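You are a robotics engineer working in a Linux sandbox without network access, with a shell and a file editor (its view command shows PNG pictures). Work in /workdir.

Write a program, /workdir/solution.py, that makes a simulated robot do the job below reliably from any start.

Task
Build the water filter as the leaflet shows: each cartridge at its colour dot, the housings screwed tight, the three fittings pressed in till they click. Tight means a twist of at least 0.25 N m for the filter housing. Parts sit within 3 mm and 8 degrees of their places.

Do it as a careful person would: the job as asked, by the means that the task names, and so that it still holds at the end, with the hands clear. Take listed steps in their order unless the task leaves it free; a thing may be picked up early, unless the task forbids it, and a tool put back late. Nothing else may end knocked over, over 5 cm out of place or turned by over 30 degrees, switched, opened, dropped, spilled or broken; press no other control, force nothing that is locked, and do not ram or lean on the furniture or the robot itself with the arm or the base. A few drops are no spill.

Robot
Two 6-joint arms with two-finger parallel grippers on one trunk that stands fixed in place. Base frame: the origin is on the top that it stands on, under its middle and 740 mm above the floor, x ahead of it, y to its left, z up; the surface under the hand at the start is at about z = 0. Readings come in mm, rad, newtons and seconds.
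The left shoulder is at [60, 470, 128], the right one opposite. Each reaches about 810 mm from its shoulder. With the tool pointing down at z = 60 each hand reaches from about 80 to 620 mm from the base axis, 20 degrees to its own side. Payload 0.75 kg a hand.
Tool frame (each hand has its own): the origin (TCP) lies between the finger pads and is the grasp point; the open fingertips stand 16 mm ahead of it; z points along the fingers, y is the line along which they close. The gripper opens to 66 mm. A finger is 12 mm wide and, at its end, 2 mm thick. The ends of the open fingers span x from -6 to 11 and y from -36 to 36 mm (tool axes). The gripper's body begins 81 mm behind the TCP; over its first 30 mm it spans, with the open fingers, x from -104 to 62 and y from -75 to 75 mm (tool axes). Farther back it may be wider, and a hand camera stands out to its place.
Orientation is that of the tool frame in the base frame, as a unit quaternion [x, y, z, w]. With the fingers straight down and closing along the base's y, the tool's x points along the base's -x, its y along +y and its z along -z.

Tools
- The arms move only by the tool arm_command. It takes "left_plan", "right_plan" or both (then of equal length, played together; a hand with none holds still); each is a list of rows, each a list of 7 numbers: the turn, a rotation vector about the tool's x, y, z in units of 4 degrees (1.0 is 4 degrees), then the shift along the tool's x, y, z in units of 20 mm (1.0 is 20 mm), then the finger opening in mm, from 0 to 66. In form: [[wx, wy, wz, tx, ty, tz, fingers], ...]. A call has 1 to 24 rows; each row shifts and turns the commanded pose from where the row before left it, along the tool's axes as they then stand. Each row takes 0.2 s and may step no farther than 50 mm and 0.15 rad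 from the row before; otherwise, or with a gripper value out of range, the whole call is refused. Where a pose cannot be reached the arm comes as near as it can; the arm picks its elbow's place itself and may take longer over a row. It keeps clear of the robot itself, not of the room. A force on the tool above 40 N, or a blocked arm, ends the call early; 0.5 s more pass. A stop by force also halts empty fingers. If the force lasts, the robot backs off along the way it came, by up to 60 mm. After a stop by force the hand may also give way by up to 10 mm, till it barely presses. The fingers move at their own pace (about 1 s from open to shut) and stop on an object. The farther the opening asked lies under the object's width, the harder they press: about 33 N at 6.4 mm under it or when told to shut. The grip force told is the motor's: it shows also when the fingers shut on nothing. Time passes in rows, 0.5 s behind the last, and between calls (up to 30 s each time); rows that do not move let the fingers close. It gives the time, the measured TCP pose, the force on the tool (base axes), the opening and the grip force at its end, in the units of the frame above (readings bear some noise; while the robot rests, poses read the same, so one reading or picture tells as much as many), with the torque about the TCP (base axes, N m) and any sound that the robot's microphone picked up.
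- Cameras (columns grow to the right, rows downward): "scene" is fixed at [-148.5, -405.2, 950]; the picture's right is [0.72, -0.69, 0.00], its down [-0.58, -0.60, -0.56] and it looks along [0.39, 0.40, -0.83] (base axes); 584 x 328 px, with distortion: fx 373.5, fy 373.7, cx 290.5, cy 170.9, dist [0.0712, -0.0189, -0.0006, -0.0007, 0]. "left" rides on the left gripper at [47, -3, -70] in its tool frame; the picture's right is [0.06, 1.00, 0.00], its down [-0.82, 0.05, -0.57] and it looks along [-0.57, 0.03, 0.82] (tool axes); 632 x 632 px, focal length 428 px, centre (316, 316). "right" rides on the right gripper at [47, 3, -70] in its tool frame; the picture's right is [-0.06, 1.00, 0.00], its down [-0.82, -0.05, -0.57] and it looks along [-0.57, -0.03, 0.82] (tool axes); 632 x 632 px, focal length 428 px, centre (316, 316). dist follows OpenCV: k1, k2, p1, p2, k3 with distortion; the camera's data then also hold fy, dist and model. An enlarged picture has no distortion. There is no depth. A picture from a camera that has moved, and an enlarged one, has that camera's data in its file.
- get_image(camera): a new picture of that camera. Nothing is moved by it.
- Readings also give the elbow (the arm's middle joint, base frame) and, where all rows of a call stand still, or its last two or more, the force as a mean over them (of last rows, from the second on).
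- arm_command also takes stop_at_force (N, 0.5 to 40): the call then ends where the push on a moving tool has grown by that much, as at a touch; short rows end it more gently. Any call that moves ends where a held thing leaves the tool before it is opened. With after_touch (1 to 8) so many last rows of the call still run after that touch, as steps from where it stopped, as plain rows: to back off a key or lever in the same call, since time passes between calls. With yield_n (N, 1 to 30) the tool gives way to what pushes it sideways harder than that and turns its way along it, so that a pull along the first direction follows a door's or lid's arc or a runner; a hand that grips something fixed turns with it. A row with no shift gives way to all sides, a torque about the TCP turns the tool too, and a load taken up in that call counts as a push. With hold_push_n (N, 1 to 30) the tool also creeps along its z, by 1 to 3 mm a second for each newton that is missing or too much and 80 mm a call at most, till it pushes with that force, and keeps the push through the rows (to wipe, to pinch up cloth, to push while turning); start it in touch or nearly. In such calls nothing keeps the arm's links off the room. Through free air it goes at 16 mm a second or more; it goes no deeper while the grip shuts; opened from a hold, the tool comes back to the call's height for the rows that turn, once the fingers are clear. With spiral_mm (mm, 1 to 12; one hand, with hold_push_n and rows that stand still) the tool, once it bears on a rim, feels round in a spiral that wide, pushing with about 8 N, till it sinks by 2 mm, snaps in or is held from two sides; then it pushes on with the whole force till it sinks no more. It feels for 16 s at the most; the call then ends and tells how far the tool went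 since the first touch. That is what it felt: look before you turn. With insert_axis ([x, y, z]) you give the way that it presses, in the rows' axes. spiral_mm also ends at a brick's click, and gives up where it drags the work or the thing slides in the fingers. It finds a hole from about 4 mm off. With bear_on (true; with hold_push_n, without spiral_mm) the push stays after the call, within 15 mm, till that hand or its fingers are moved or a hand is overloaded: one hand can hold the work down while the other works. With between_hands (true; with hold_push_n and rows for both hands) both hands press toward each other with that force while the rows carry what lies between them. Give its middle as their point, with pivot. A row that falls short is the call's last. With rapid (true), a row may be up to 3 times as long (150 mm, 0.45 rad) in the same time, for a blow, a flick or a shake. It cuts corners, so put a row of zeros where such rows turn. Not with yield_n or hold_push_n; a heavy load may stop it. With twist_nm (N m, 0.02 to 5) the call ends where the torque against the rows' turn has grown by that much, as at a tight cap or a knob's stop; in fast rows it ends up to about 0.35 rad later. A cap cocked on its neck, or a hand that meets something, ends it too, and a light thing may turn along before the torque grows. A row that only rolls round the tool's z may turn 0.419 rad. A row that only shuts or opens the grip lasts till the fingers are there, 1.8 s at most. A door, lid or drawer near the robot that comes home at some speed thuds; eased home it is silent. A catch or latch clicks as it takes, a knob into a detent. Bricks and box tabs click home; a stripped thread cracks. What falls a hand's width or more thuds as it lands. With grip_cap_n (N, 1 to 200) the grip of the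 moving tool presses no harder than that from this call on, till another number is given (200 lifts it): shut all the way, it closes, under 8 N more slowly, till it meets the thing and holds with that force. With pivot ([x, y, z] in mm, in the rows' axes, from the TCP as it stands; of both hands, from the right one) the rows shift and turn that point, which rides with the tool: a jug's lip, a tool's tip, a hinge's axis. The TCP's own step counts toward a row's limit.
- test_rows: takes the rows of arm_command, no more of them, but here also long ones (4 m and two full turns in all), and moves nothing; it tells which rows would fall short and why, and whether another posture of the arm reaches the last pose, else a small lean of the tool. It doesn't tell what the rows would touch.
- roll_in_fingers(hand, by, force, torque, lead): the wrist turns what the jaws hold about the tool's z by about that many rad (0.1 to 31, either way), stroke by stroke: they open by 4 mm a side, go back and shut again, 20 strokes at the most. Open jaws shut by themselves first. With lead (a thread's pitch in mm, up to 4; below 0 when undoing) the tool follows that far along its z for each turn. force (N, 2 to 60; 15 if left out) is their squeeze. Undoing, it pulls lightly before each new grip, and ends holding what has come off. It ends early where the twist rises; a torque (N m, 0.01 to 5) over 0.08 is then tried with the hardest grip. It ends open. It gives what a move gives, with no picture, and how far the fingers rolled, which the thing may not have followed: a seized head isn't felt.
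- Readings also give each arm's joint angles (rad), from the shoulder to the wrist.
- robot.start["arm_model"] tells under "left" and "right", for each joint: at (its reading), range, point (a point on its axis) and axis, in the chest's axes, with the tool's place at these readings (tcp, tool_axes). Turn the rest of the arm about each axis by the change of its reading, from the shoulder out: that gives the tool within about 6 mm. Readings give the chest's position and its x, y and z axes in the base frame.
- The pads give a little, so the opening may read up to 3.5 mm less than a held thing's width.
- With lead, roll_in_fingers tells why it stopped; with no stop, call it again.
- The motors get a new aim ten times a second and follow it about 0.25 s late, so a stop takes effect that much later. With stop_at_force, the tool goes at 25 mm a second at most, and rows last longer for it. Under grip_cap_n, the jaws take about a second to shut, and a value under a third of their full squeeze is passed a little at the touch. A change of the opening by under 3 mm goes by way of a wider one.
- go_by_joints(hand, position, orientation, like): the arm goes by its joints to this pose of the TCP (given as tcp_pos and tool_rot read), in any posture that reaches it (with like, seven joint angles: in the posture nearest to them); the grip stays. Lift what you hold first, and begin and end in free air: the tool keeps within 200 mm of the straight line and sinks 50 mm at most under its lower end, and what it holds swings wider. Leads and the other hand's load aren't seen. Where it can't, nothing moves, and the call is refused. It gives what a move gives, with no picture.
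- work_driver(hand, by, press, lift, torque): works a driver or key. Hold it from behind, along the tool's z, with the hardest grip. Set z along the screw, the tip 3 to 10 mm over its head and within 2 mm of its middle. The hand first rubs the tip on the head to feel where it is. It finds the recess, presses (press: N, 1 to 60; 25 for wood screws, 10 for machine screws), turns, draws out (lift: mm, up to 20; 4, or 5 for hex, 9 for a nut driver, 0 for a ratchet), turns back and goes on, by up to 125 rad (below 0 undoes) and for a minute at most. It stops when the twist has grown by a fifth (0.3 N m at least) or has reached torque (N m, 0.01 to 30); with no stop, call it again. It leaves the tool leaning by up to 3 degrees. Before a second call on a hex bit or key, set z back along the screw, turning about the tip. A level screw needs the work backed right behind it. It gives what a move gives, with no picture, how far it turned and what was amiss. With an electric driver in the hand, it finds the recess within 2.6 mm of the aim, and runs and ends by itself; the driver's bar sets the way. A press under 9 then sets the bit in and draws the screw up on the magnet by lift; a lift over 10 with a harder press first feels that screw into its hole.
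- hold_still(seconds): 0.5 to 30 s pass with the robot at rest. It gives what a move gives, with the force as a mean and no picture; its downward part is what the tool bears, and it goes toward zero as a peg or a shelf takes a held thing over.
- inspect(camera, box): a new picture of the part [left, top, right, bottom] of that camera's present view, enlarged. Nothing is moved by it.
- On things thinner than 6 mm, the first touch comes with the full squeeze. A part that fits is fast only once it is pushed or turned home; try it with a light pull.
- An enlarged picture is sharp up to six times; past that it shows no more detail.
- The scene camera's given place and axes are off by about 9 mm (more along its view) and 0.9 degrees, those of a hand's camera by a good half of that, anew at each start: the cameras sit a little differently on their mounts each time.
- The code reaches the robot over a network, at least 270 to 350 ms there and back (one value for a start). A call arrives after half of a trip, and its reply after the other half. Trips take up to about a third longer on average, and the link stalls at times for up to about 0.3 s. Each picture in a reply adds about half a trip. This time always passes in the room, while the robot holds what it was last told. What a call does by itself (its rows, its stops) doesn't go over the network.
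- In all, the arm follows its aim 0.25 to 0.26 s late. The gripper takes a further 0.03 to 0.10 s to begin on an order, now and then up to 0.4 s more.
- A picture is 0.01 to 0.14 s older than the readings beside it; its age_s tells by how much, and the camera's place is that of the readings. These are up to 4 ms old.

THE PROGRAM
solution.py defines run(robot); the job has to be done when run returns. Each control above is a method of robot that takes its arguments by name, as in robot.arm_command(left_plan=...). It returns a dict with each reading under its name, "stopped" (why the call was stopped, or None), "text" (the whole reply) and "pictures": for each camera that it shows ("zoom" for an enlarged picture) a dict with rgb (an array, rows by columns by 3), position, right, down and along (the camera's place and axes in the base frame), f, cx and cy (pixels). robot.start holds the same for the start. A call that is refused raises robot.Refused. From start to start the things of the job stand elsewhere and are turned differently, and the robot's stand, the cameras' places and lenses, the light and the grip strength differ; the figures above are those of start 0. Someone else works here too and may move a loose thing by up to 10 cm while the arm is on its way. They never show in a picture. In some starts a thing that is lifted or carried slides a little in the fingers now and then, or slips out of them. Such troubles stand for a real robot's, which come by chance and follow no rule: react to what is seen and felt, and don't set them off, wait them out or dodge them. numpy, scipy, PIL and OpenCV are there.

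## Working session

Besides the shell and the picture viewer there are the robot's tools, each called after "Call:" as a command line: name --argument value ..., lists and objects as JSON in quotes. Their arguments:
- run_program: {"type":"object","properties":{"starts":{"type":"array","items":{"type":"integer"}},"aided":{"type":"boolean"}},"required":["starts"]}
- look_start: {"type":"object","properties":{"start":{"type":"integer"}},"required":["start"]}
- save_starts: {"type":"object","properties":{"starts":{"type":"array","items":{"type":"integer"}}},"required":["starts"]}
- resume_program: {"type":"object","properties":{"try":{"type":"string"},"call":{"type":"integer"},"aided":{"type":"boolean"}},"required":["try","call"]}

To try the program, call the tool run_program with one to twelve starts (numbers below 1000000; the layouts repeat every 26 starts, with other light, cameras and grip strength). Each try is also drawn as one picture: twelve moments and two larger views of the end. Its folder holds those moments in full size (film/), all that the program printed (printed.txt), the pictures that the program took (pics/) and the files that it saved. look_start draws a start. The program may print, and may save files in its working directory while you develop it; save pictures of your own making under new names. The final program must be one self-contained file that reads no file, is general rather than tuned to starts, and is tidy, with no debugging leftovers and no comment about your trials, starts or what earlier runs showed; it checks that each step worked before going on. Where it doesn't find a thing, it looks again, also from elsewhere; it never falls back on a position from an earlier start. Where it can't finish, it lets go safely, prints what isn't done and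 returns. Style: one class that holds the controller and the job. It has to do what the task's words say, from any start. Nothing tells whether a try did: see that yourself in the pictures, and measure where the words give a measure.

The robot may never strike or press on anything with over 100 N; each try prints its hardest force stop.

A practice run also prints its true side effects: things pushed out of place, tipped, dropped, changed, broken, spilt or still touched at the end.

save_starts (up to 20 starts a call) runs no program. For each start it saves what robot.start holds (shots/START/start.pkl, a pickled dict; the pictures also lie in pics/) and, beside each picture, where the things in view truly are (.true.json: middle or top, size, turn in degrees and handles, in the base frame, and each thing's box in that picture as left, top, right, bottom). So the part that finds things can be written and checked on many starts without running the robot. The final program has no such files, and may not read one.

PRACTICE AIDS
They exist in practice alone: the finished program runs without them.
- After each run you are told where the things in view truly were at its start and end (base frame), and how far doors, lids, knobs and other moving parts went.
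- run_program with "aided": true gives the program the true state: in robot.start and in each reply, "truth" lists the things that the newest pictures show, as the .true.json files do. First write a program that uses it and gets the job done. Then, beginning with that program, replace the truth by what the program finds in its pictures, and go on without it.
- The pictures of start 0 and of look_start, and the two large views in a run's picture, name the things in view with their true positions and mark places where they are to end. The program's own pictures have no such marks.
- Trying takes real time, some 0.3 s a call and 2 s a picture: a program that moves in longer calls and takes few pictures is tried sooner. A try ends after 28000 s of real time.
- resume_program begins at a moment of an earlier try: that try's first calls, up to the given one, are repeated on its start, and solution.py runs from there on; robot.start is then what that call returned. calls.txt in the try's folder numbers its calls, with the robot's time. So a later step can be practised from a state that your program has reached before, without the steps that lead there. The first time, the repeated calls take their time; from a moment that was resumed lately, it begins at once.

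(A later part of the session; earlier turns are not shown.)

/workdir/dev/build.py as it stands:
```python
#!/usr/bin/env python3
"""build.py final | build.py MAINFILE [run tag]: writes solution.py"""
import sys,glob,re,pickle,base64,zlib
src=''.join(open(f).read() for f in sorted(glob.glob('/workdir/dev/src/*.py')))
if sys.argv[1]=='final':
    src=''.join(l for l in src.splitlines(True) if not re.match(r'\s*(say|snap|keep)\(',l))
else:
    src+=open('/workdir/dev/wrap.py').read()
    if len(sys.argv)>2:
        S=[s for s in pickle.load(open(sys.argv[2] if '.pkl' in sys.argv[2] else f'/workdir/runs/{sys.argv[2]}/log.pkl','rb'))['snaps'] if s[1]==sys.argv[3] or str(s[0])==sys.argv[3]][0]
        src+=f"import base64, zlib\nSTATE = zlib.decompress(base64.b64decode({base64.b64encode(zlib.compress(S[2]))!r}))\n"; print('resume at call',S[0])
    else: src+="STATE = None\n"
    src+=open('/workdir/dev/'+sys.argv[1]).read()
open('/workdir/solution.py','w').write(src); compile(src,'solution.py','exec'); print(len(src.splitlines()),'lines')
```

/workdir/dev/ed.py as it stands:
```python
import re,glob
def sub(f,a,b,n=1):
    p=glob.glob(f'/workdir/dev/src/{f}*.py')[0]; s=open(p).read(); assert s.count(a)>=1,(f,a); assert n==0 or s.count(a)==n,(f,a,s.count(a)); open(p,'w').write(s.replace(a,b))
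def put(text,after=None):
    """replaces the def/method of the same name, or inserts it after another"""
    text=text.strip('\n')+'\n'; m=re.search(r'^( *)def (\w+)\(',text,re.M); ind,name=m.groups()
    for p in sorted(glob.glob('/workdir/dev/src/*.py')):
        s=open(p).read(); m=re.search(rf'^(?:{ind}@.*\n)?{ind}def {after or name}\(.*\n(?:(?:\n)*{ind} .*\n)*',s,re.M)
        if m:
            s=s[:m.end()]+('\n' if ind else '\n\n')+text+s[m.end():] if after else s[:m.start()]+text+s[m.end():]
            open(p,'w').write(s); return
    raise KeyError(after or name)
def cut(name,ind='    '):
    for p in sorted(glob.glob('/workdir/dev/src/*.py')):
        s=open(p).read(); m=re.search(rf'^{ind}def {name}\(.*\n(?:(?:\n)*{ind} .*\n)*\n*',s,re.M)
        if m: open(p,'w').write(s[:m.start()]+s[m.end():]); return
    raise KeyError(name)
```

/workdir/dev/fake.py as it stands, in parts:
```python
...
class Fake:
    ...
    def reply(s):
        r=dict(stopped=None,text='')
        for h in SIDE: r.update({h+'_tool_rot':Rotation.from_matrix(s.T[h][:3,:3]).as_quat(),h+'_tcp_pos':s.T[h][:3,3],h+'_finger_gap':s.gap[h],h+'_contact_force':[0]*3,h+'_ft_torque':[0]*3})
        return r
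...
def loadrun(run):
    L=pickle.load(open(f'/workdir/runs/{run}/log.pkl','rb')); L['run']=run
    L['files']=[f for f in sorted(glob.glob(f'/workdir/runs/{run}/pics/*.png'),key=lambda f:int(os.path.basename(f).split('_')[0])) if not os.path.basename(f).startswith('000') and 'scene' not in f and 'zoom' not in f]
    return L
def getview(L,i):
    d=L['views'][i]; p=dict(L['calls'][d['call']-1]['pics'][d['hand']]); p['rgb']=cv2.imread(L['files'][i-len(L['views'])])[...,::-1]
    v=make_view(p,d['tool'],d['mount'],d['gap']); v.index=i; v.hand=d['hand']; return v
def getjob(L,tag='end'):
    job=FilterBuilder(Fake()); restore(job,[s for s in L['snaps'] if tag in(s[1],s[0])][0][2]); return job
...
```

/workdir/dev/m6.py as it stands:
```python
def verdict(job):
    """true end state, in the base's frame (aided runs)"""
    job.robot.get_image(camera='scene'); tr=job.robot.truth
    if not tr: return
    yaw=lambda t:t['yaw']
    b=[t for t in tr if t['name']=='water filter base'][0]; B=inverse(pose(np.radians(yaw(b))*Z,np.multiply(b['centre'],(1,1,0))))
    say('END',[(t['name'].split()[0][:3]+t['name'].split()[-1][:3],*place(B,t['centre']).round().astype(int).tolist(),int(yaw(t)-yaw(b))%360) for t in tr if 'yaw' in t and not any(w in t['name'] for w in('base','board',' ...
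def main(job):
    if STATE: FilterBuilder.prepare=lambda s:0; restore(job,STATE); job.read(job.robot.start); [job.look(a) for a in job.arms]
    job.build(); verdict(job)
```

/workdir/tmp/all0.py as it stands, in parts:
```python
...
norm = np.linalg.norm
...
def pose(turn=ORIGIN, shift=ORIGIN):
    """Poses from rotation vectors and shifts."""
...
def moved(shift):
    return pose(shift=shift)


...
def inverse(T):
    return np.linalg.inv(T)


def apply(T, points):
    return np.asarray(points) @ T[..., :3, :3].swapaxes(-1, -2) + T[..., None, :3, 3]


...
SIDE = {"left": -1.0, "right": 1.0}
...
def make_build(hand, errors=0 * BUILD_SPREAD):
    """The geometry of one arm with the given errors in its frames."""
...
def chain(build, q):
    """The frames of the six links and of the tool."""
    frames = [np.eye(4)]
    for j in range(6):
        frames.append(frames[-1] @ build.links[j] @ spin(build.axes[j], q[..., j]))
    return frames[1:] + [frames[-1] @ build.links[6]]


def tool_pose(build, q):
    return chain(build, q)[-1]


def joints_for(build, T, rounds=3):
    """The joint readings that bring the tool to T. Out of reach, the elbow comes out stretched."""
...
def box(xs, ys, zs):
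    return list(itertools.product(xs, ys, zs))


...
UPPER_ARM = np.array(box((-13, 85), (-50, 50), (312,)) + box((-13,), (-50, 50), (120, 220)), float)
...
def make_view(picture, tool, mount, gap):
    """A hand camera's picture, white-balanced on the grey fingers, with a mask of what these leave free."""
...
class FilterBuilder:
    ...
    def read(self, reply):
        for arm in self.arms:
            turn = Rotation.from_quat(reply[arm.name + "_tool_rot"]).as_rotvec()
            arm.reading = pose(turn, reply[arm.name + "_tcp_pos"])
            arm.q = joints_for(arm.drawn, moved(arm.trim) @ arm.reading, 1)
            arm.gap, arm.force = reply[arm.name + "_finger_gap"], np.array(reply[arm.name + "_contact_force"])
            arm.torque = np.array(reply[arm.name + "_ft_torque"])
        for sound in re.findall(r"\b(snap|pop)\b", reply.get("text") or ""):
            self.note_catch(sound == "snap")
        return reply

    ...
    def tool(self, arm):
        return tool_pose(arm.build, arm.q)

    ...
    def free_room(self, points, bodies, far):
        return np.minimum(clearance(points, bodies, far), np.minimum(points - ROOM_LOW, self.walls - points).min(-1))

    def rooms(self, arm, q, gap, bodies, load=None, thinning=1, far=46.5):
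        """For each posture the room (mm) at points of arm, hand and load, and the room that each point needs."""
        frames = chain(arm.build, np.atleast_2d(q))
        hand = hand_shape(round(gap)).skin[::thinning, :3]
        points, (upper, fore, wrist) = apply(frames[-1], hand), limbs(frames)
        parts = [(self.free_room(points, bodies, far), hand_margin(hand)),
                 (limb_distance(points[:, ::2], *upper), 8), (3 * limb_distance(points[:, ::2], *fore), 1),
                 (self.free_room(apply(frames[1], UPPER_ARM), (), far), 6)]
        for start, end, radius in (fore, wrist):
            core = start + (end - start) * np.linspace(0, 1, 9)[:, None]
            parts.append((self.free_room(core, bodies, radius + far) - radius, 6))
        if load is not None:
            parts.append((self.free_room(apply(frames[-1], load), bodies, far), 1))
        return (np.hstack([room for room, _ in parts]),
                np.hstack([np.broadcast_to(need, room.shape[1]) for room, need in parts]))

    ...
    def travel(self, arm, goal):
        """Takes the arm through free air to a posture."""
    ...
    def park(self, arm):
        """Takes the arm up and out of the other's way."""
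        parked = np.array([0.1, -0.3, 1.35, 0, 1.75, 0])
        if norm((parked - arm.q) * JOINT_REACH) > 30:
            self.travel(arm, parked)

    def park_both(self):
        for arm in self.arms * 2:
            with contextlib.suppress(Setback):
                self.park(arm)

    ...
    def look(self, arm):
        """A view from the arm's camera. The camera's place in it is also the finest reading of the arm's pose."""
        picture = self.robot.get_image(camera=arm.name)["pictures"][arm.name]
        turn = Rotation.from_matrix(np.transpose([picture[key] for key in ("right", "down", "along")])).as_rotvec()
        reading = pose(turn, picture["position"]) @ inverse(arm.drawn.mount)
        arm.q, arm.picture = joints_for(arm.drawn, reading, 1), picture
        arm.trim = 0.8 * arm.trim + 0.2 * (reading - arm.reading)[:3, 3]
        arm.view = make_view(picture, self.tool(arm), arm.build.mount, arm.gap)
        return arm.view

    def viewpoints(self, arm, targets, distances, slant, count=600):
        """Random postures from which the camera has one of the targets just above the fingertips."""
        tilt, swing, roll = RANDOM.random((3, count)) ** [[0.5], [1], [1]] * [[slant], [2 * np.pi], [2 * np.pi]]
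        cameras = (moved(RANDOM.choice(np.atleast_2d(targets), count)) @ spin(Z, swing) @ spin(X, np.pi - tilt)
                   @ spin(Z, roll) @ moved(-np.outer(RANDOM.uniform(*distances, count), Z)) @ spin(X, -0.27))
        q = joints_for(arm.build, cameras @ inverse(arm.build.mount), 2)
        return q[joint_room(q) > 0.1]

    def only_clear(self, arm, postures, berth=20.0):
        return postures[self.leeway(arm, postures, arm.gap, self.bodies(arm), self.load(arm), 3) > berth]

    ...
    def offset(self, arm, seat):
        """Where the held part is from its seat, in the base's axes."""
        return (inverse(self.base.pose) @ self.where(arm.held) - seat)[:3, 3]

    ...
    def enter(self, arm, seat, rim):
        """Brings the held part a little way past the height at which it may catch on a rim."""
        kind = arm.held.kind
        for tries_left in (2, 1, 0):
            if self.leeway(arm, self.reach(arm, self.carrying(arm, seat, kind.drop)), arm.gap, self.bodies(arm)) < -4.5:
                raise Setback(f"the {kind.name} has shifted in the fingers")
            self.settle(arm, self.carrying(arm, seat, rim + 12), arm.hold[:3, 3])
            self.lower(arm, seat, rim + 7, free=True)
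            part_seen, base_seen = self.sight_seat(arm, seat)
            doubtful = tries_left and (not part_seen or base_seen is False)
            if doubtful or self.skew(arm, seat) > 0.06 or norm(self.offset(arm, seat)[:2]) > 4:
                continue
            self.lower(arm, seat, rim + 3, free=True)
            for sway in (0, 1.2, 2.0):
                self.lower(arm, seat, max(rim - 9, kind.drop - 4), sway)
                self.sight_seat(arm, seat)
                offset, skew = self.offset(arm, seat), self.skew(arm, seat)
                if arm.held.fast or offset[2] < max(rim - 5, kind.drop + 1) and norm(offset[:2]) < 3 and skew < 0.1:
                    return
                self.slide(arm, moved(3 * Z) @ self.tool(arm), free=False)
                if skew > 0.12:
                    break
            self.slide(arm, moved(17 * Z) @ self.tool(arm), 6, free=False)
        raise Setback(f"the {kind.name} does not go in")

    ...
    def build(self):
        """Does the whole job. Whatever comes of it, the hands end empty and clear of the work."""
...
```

```bash
cd /workdir/dev; for r in $(ls ../runs | grep -E '^03[79]_'); do echo -n "$r: "; W=200 ./ev $r | grep -A1 "lowered to 10.00" | grep offset | sed -E 's/.*offset.*\[([^]]*)\] tilt.*/\1/' | awk '{printf "%.1f/%.1f ", sqrt($1*$1+$2*$2), $3}'; echo; done | cut -c1-220
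```

```text
037_start100: 0.7/13.7 0.2/13.9 0.8/13.7 
037_start101: 0.9/13.6 0.8/14.2 0.4/14.3 
037_start77: 0.1/13.5 0.7/13.8 0.2/13.5 
037_start81: 0.6/13.5 0.4/13.9 0.7/13.6 
037_start83: 0.5/13.6 0.7/14.1 1.2/14.0 
037_start86: 0.4/13.7 0.4/13.3 1.2/13.5 
037_start90: 0.2/13.8 0.6/14.4 0.5/14.2 
037_start91: 0.4/14.2 0.4/13.1 0.2/14.1 
037_start92: 0.1/13.9 1.1/14.2 0.3/14.3 
037_start94: 0.4/13.7 0.5/14.3 0.6/14.3 
037_start95: 0.6/13.7 0.4/13.5 0.6/14.2 
037_start96: 0.7/12.9 0.6/13.9 0.3/13.5 
039_start116: 0.1/13.4 0.3/13.7 0.1/13.8 
039_start117: 0.2/13.9 0.6/12.9 0.2/14.1 
039_start118: 0.2/13.9 1.2/14.7 0.5/14.6 
039_start119: 1.1/13.6 0.8/14.0 0.3/13.9 
039_start120: 0.2/13.7 1.1/14.3 0.6/14.1 
039_start121: 0.2/14.6 0.4/14.0 0.2/13.6 
039_start122: 0.8/12.6 1.2/13.2 0.7/12.9 
039_start123: 1.2/13.9 1.1/14.2 0.6/13.0 
039_start124: 0.2/13.9 1.1/13.4 0.1/12.9 
039_start130: 0.8/13.4 0.6/13.8 0.7/13.6 
039_start140: 0.3/14.2 1.2/14.4 1.1/14.2 
039_start141: 1.8/15.1 1.9/15.2 2.0/15.3 0.9/15.3 1.3/15.3 0.9/15.3 1.1/15.0 1.3/15.2 1.1/15.3 1.1/15.2 0.9/15.1 0.9/15.1 1.8/15.2 1.7/15.1 1.5/15.3 0.9/14.8 0.5/14.0 0.2/14.1 
```

```bash
cd /workdir/dev; W=200 ./ev 039_130 | head -12; cat > u21.py <<'E'
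from fake import *
L=loadrun('039_start130')
b=make_build('left')
for i,c in enumerate(L['calls'][:110]):
    r=c['r']
    if 'left_joint angles' not in r: continue
    q=np.delete(r['left_joint angles'],2)
    T=pose(Rotation.from_quat(r['left_tool_rot']).as_rotvec(),r['left_tcp_pos'])
    q2=joints_for(b,T,1); fr=chain(b,q)
    if i>70: print(i+1,c.get('name'),q.round(2),q2.round(2) if abs(q-q2).max()>0.05 else '',(inverse(fr[0])@fr[4])[0,3].round(),r.get('stopped'))
E
python u21.py
```

```text
039_start130
[64] robot: left hand out of reach, approached as far as the arm can: row 14 (row 14: the arm can't take that pose from this posture; short by 17 mm and 0.122 rad)
[66] robot: the left upper arm leant on something, up to 65 N | hardest press of base, trunk or arm so far: 64 N | stops so far: 1 | stopped in row 6 (left hand): the arm was blocked (upper arm on som
[67] robot: the left upper arm leant on something, up to 24 N | hardest press of base, trunk or arm so far: 64 N | stops so far: 1
[68] robot: hardest press of base, trunk or arm so far: 64 N | stops so far: 1
[70] robot: hardest press of base, trunk or arm so far: 64 N | stops so far: 1
[72] robot: hardest press of base, trunk or arm so far: 64 N | stops so far: 1
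[73] robot: hardest press of base, trunk or arm so far: 64 N | stops so far: 1
[75] robot: hardest press of base, trunk or arm so far: 64 N | stops so far: 1
[77] robot: hardest press of base, trunk or arm so far: 64 N | stops so far: 1
[79] robot: hardest press of base, trunk or arm so far: 64 N | stops so far: 1
[81] robot: hardest press of base, trunk or arm so far: 64 N | stops so far: 1
72 arm_command [ 0.72  0.08  1.1  -0.14  1.73 -0.04]  361.0 None
73 arm_command [ 0.73  0.19  1.   -0.6   1.77 -1.99]  393.0 None
75 arm_command [ 0.7   0.54  0.53 -0.35  1.62 -2.28]  469.0 None
77 arm_command [ 0.1   0.16  1.2  -0.37  1.34 -2.42]  398.0 None
79 arm_command [ 0.26 -0.34  1.55 -0.32  1.48 -2.71]  238.0 None
81 arm_command [ 1.48 -0.1   1.18 -0.28  1.96 -2.37]  295.0 None
83 arm_command [ 0.62 -0.19  1.1  -0.11  1.96 -0.88]  240.0 None
84 arm_command [ 0.1  -0.3   1.36  0.    1.74  0.  ]  228.0 None
85 arm_command [ 0.1  -0.3   1.36 -0.    1.74  0.  ]  229.0 None
87 arm_command [ 0.1  -0.3   1.36 -0.    1.74  0.  ]  228.0 None
89 arm_command [ 0.1  -0.3   1.36 -0.    1.74  0.  ]  228.0 None
91 arm_command [ 0.1  -0.3   1.35 -0.    1.74  0.  ]  228.0 None
93 arm_command [ 0.1  -0.3   1.35 -0.    1.74  0.  ]  229.0 None
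94 arm_command [ 0.1  -0.3   1.35 -0.    1.74  0.  ]  229.0 None
96 arm_command [ 0.1  -0.3   1.35 -0.    1.74  0.  ]  229.0 None
98 arm_command [ 0.1  -0.3   1.35 -0.    1.74  0.  ]  229.0 None
100 arm_command [ 0.1  -0.3   1.35 -0.    1.74  0.  ]  230.0 None
101 arm_command [ 0.1  -0.3   1.35 -0.    1.74  0.  ]  230.0 None
102 arm_command [ 0.69  0.03  1.67  0.34  1.37 -0.51]  366.0 None
104 arm_command [0.58 0.32 1.41 0.58 1.53 0.84]  448.0 None
105 arm_command [0.5  0.55 1.21 0.76 1.66 1.81]  501.0 None
107 go_by_joints [0.5  0.55 1.21 0.76 1.66 1.81]  501.0 None
108 arm_command [0.58 0.55 1.38 0.22 1.98 1.26]  488.0 None
110 arm_command [0.23 0.44 1.6  0.54 1.87 0.5 ]  449.0 None
```

```bash
cd /workdir/dev; sed -i 's/if i>70:/if 56<i<72:/' u21.py; python u21.py; grep -v '^\[' ../runs/039_start130/printed.txt | head; sed -n '60,70p' ../runs/039_start130/calls.txt | cut -c1-200
```

```text
58 arm_command [ 1.24 -0.11  1.27  0.05  1.76  0.35]  302.0 None
59 arm_command [ 1.06 -0.14  1.26  0.35  1.81  2.81]  285.0 None
61 arm_command [ 0.28 -0.32  1.71  0.43  1.67  2.75]  259.0 None
62 arm_command [-0.2  -0.77  2.02  0.51  1.55  2.15]  119.0 None
64 arm_command [ 0.04 -0.78  1.37  0.51  1.33  1.86] [ 3.12 -0.77  1.37 -2.35  2.32  2.58] -2.0 None
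65 go_by_joints [ 0.05 -0.78  1.37  0.5   1.33  1.88] [ 3.06 -0.77  1.37 -2.28  2.31  2.62] -2.0 None
66 arm_command [ 0.35 -0.77  1.4   0.16  1.25  2.02]  12.0 stopped in row 6 (left hand): the arm was blocked (upper arm on something outside); the commanded pose is now the measured one
67 go_by_joints [ 0.35 -0.77  1.4   0.17  1.25  2.03]  12.0 None
68 arm_command [-0.18 -0.99  2.02  0.25  1.7   2.64]  38.0 None
70 arm_command [ 0.69 -0.06  1.23  0.42  1.67  2.31]  320.0 None
72 arm_command [ 0.72  0.08  1.1  -0.14  1.73 -0.04]  361.0 None
Setback: the left arm fell short
Setback: the left arm stopped in row 6 (left hand): the arm was blocked (upper arm on something outside); the commanded pose is now the measured one
The filter is built.
calls 815 pics 196 real 2417 cpu 285
60 168.2 s get_image
61 172.0 s arm_command
62 175.3 s arm_command
63 175.6 s get_image
64 179.5 s arm_command
65 181.0 s go_by_joints
66 184.2 s arm_command
67 185.3 s go_by_joints
68 189.4 s arm_command
69 189.7 s get_image
70 195.0 s arm_command
```

```bash
cd /workdir/dev; cat > /tmp/e.py <<'E'
from ed import *
sub('e_','''            arm.q = joints_for(arm.drawn, moved(arm.trim) @ arm.reading, 1)
''','''            arm.q = np.delete(reply[arm.name + "_joint angles"], 2)
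            self.refine_joints(arm, moved(arm.trim) @ arm.reading)
''')
put('''
    def refine_joints(self, arm, T):
        """The tool's pose T is read more finely than the joints. Takes them from it, unless it fits two postures."""
        q = joints_for(arm.drawn, T, 1)
        if abs(q - arm.q).max() < 0.1:
            arm.q = q
''',after='read')
sub('f_','''        arm.q, arm.picture = joints_for(arm.drawn, reading, 1), picture
        arm.trim = 0.8 * arm.trim + 0.2 * (reading - arm.reading)[:3, 3]
        arm.view = make_view(picture, self.tool(arm), arm.build.mount, arm.gap)
''','''        self.refine_joints(arm, reading)
        arm.trim = 0.8 * arm.trim + 0.2 * (reading - arm.reading)[:3, 3]
        arm.picture, arm.view = picture, make_view(picture, self.tool(arm), arm.build.mount, arm.gap)
''')
sub('e_','''                 (self.free_room(apply(frames[1], UPPER_ARM), (), far), 6)]
''','''                 (self.free_room(apply(frames[1], UPPER_ARM), (), far), 6),
                 ((inverse(frames[0]) @ frames[4])[:, :1, 3] - 35, 1)]    # the wrist keeps off the first joint's axis
''')
sub('h_','''                if arm.held.fast or offset[2] < max(rim - 5, kind.drop + 1) and norm(offset[:2]) < 3 and skew < 0.1:
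''','''                past_rim = offset[2] < max(rim - 5, kind.drop + 1 + sway / 3)
                if arm.held.fast or past_rim and norm(offset[:2]) < 3 and skew < 0.1:
''')
E
PYTHONPATH=. python /tmp/e.py
sed -i "s/h+'_ft_torque':\[0\]\*3})/h+'_ft_torque':[0]*3,h+'_joint angles':np.insert(joints_for(make_build(h),s.T[h],1),2,0)})/" fake.py
cat wrap.py; cat > u22.py <<'E'
from fake import *
worst=np.zeros(6)
for run in sorted(os.listdir('../runs')):
    if not run.startswith(('037','039')): continue
    L=loadrun(run)
    for h in SIDE:
        b=make_build(h)
        rs=[c['r'] for c in L['calls'] if h+'_joint angles' in c['r']]
        q=np.array([np.delete(r[h+'_joint angles'],2) for r in rs])
        T=pose(Rotation.from_quat([r[h+'_tool_rot'] for r in rs]).as_rotvec(),[r[h+'_tcp_pos'] for r in rs])
        d=abs(joints_for(b,T,1)-q); print(run,h,d.max(0).round(3),(d.max(1)>0.05).sum())
E
python u22.py | awk '$NF>0 || NR<5'
```

```text
# ======================= development wrapper (not part of the final program)
import pickle, time, traceback, copy
np.set_printoptions(legacy='1.25', precision=2, suppress=True, linewidth=200)
LOG = dict(calls=[], views=[], events=[], snaps=[], fits=[])
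JOB = []
def say(*a):
    LOG['events'].append(f"[{len(LOG['calls'])}] " + ' '.join(f'{x:.2f}' if isinstance(x, (float, np.floating)) else str(x) for x in a))
def keep(views, kind, guess, fit):
    by = [f.name for f in traceback.extract_stack()[-5:-2]]
    if 'discover' in by: return
    LOG['fits'].append(dict(views=[getattr(v, 'index', -1) for v in views], kind=kind.name, guess=guess, pose=fit.pose, merit=fit.merit, by=by, call=len(LOG['calls'])))
    m = place(fit.pose, kind.shape.middle); tr = getattr(JOB[0].robot, 'truth', None) if JOB else None
    tr = [np.array(t['centre']) - m for t in tr or [] if t['name'].endswith(kind.name.split()[-1])]
    say(f"fit#{len(LOG['fits']) - 1}", kind.name, f'm{fit.merit:.2f} t{fit.match:.2f} q{fit.quality:.2f} n{fit.count}', (m - place(guess, kind.shape.middle)).round(1), 'true-' + str(min(tr, key=norm).round(1)) if tr else '')
class Tap:
    def __init__(s, robot): s._r = robot; s.start = robot.start; s.Refused = robot.Refused; s.truth = None
    def __getattr__(s, name):
        def f(**k):
            t = time.time(); r = getattr(s._r, name)(**k)
            if r.get('truth'): s.truth = r['truth']
            extra = ' | '.join(l for l in r['text'].split('\n') if not l.startswith(('left_', 'right_', 'chest', 'left joints', 'right joints', 'clock')))
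            LOG['calls'].append(dict(name=name, args={a: (len(b) if 'plan' in a else b) for a, b in k.items()}, dt=time.time() - t, extra=extra,
                r={a: b for a, b in r.items() if a not in ('pictures', 'text')}, aim={a.name: a.aim for a in JOB[0].arms}, bias={a.name: a.bias.copy() for a in JOB[0].arms},
                pics={c: {a: b for a, b in p.items() if a != 'rgb'} for c, p in r.get('pictures', {}).items()}))
            if name != 'get_image' and extra.strip(' |'): say('  robot:', extra[:400])
            return r
        return f
_look = FilterBuilder.look
def look(self, arm):
    v = _look(self, arm); v.index = len(LOG['views'])
    LOG['views'].append(dict(call=len(LOG['calls']), hand=arm.name, q=arm.q, tool=self.tool(arm), mount=arm.build.mount, gap=arm.gap, reading=arm.reading,
        by=[f.name for f in traceback.extract_stack()[-6:-1]]))
    return v
FilterBuilder.look = look
KINDS = {k.name: k for k in [v for v in globals().values() if isinstance(v, Record) and hasattr(v, 'rests')] + list(CARTRIDGES.values())}
class Pk(pickle.Pickler):
    def persistent_id(s, o): return 'NOWHERE' if o is NOWHERE else o.name if isinstance(o, Record) and hasattr(o, 'rests') else None
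class Un(pickle.Unpickler):
    def persistent_load(s, n): return NOWHERE if n == 'NOWHERE' else KINDS[n]
def snap(job, tag):
    import io
    d = {k: v for k, v in vars(job).items() if k not in ('robot', 'left', 'right', 'heard')}
    d['arms'] = [Record(**{k: v for k, v in vars(a).items() if k not in ('view', 'picture')}) for a in job.arms]
    b = io.BytesIO(); Pk(b).dump(d); LOG['snaps'].append((len(LOG['calls']), tag, b.getvalue())); say('SNAP', tag)
def restore(job, data):
    import io
    fresh = job.left; vars(job).update(Un(io.BytesIO(data)).load()); job.left, job.right = job.arms
    for t in job.things:
        vars(t).setdefault('handled', False); vars(t).setdefault('adjusted', False); t.not_at = []; vars(t).setdefault('vain_grips', [])
        if t.pose[2, 3] < -1000: t.pose = NOWHERE
    for a in job.arms:
        a.view = None
        for k, v in vars(fresh).items(): vars(a).setdefault(k, v)
def run(robot):
    t0, c0 = time.time(), time.process_time(); job = FilterBuilder(Tap(robot)); JOB.append(job)
    try: main(job)
    except Exception: say(traceback.format_exc()); print(traceback.format_exc().splitlines()[-1][-150:])
    finally:
        snap(job, 'end')
        print(f"calls {len(LOG['calls'])} pics {len(LOG['views'])} real {time.time() - t0:.0f} cpu {time.process_time() - c0:.0f}")
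        pickle.dump(LOG, open('log.pkl', 'wb')); open('events.txt', 'w').write('\n'.join(LOG['events']) + '\n')
037_start100 left [0.   0.   0.01 0.01 0.01 0.01] 0
037_start100 right [0.   0.   0.01 0.   0.   0.01] 0
037_start101 left [0.   0.   0.01 0.01 0.   0.01] 0
037_start101 right [0.01 0.   0.   0.01 0.   0.01] 0
037_start92 left [3.16 0.57 0.01 0.59 0.83 3.13] 2
037_start94 left [3.14 0.42 0.01 2.08 0.47 1.49] 2
039_start124 left [3.16 0.04 0.01 2.85 1.   0.41] 1
039_start130 left [3.09 0.01 0.01 2.86 0.99 0.74] 2
```

```bash
cd /workdir/dev; cat > u23.py <<'E'
from fake import *
import time
for run in ('039_start130','037_start92','039_start121'):
    L=loadrun(run); job=getjob(L,'before seal')
    for a in job.arms:
        job.robot.T[a.name]=tool_pose(a.drawn,a.aim); a.view=getview(L,5)
    job.park_both(); fails=0; least=999; t=time.time(); n=0
    for arm in job.arms:
        spots = np.array(box(range(-40, 721, 40), -arm.build.side * np.arange(-20, 621, 40), (0,)), float)
        ch=job.only_clear(arm, job.viewpoints(arm, spots, (400, 470), 0.3, 1000))
        rad=lambda q:(lambda fr:(inverse(fr[0])@fr[4])[...,0,3])(chain(arm.build,q))
        ch=ch[np.argsort(rad(ch))][:12]; print(run,arm.name,rad(ch).round())
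        for q in ch:
            for goal in (q,None):
                try:
                    job.travel(arm,goal) if goal is not None else job.park(arm); n+=1
                except Setback as e: fails+=1; print(e)
    print(n,fails,time.time()-t)
E
python u23.py 2>&1 | tail -30
```

```text
039_start130 left [ 94. 156. 165. 168. 169. 187. 194. 211. 226. 227. 237. 249.]
039_start130 right [ 59.  65.  69.  76.  85.  89.  92.  99. 107. 108. 109. 112.]
48 0 1.8817644119262695
037_start92 left [108. 129. 137. 146. 152. 166. 186. 187. 191. 199. 210. 211.]
037_start92 right [ 67.  77.  92.  93.  94.  99. 101. 102. 108. 110. 116. 122.]
48 0 1.8059394359588623
039_start121 left [147. 173. 175. 182. 183. 196. 197. 201. 209. 214. 222. 236.]
039_start121 right [ 57.  61.  66.  70.  79.  89.  93.  94. 103. 109. 110. 119.]
48 0 1.879323959350586
```

```bash
cd /workdir/dev; python build.py final; python lint.py 1 | tail -3; python build.py m6.py; rm -rf src_040; cp -r src src_040
```

```text
2047 lines
unused ['cartridge_shape', 'run']
unused methods {'build', '__init__'}
long lines 0
2144 lines
```

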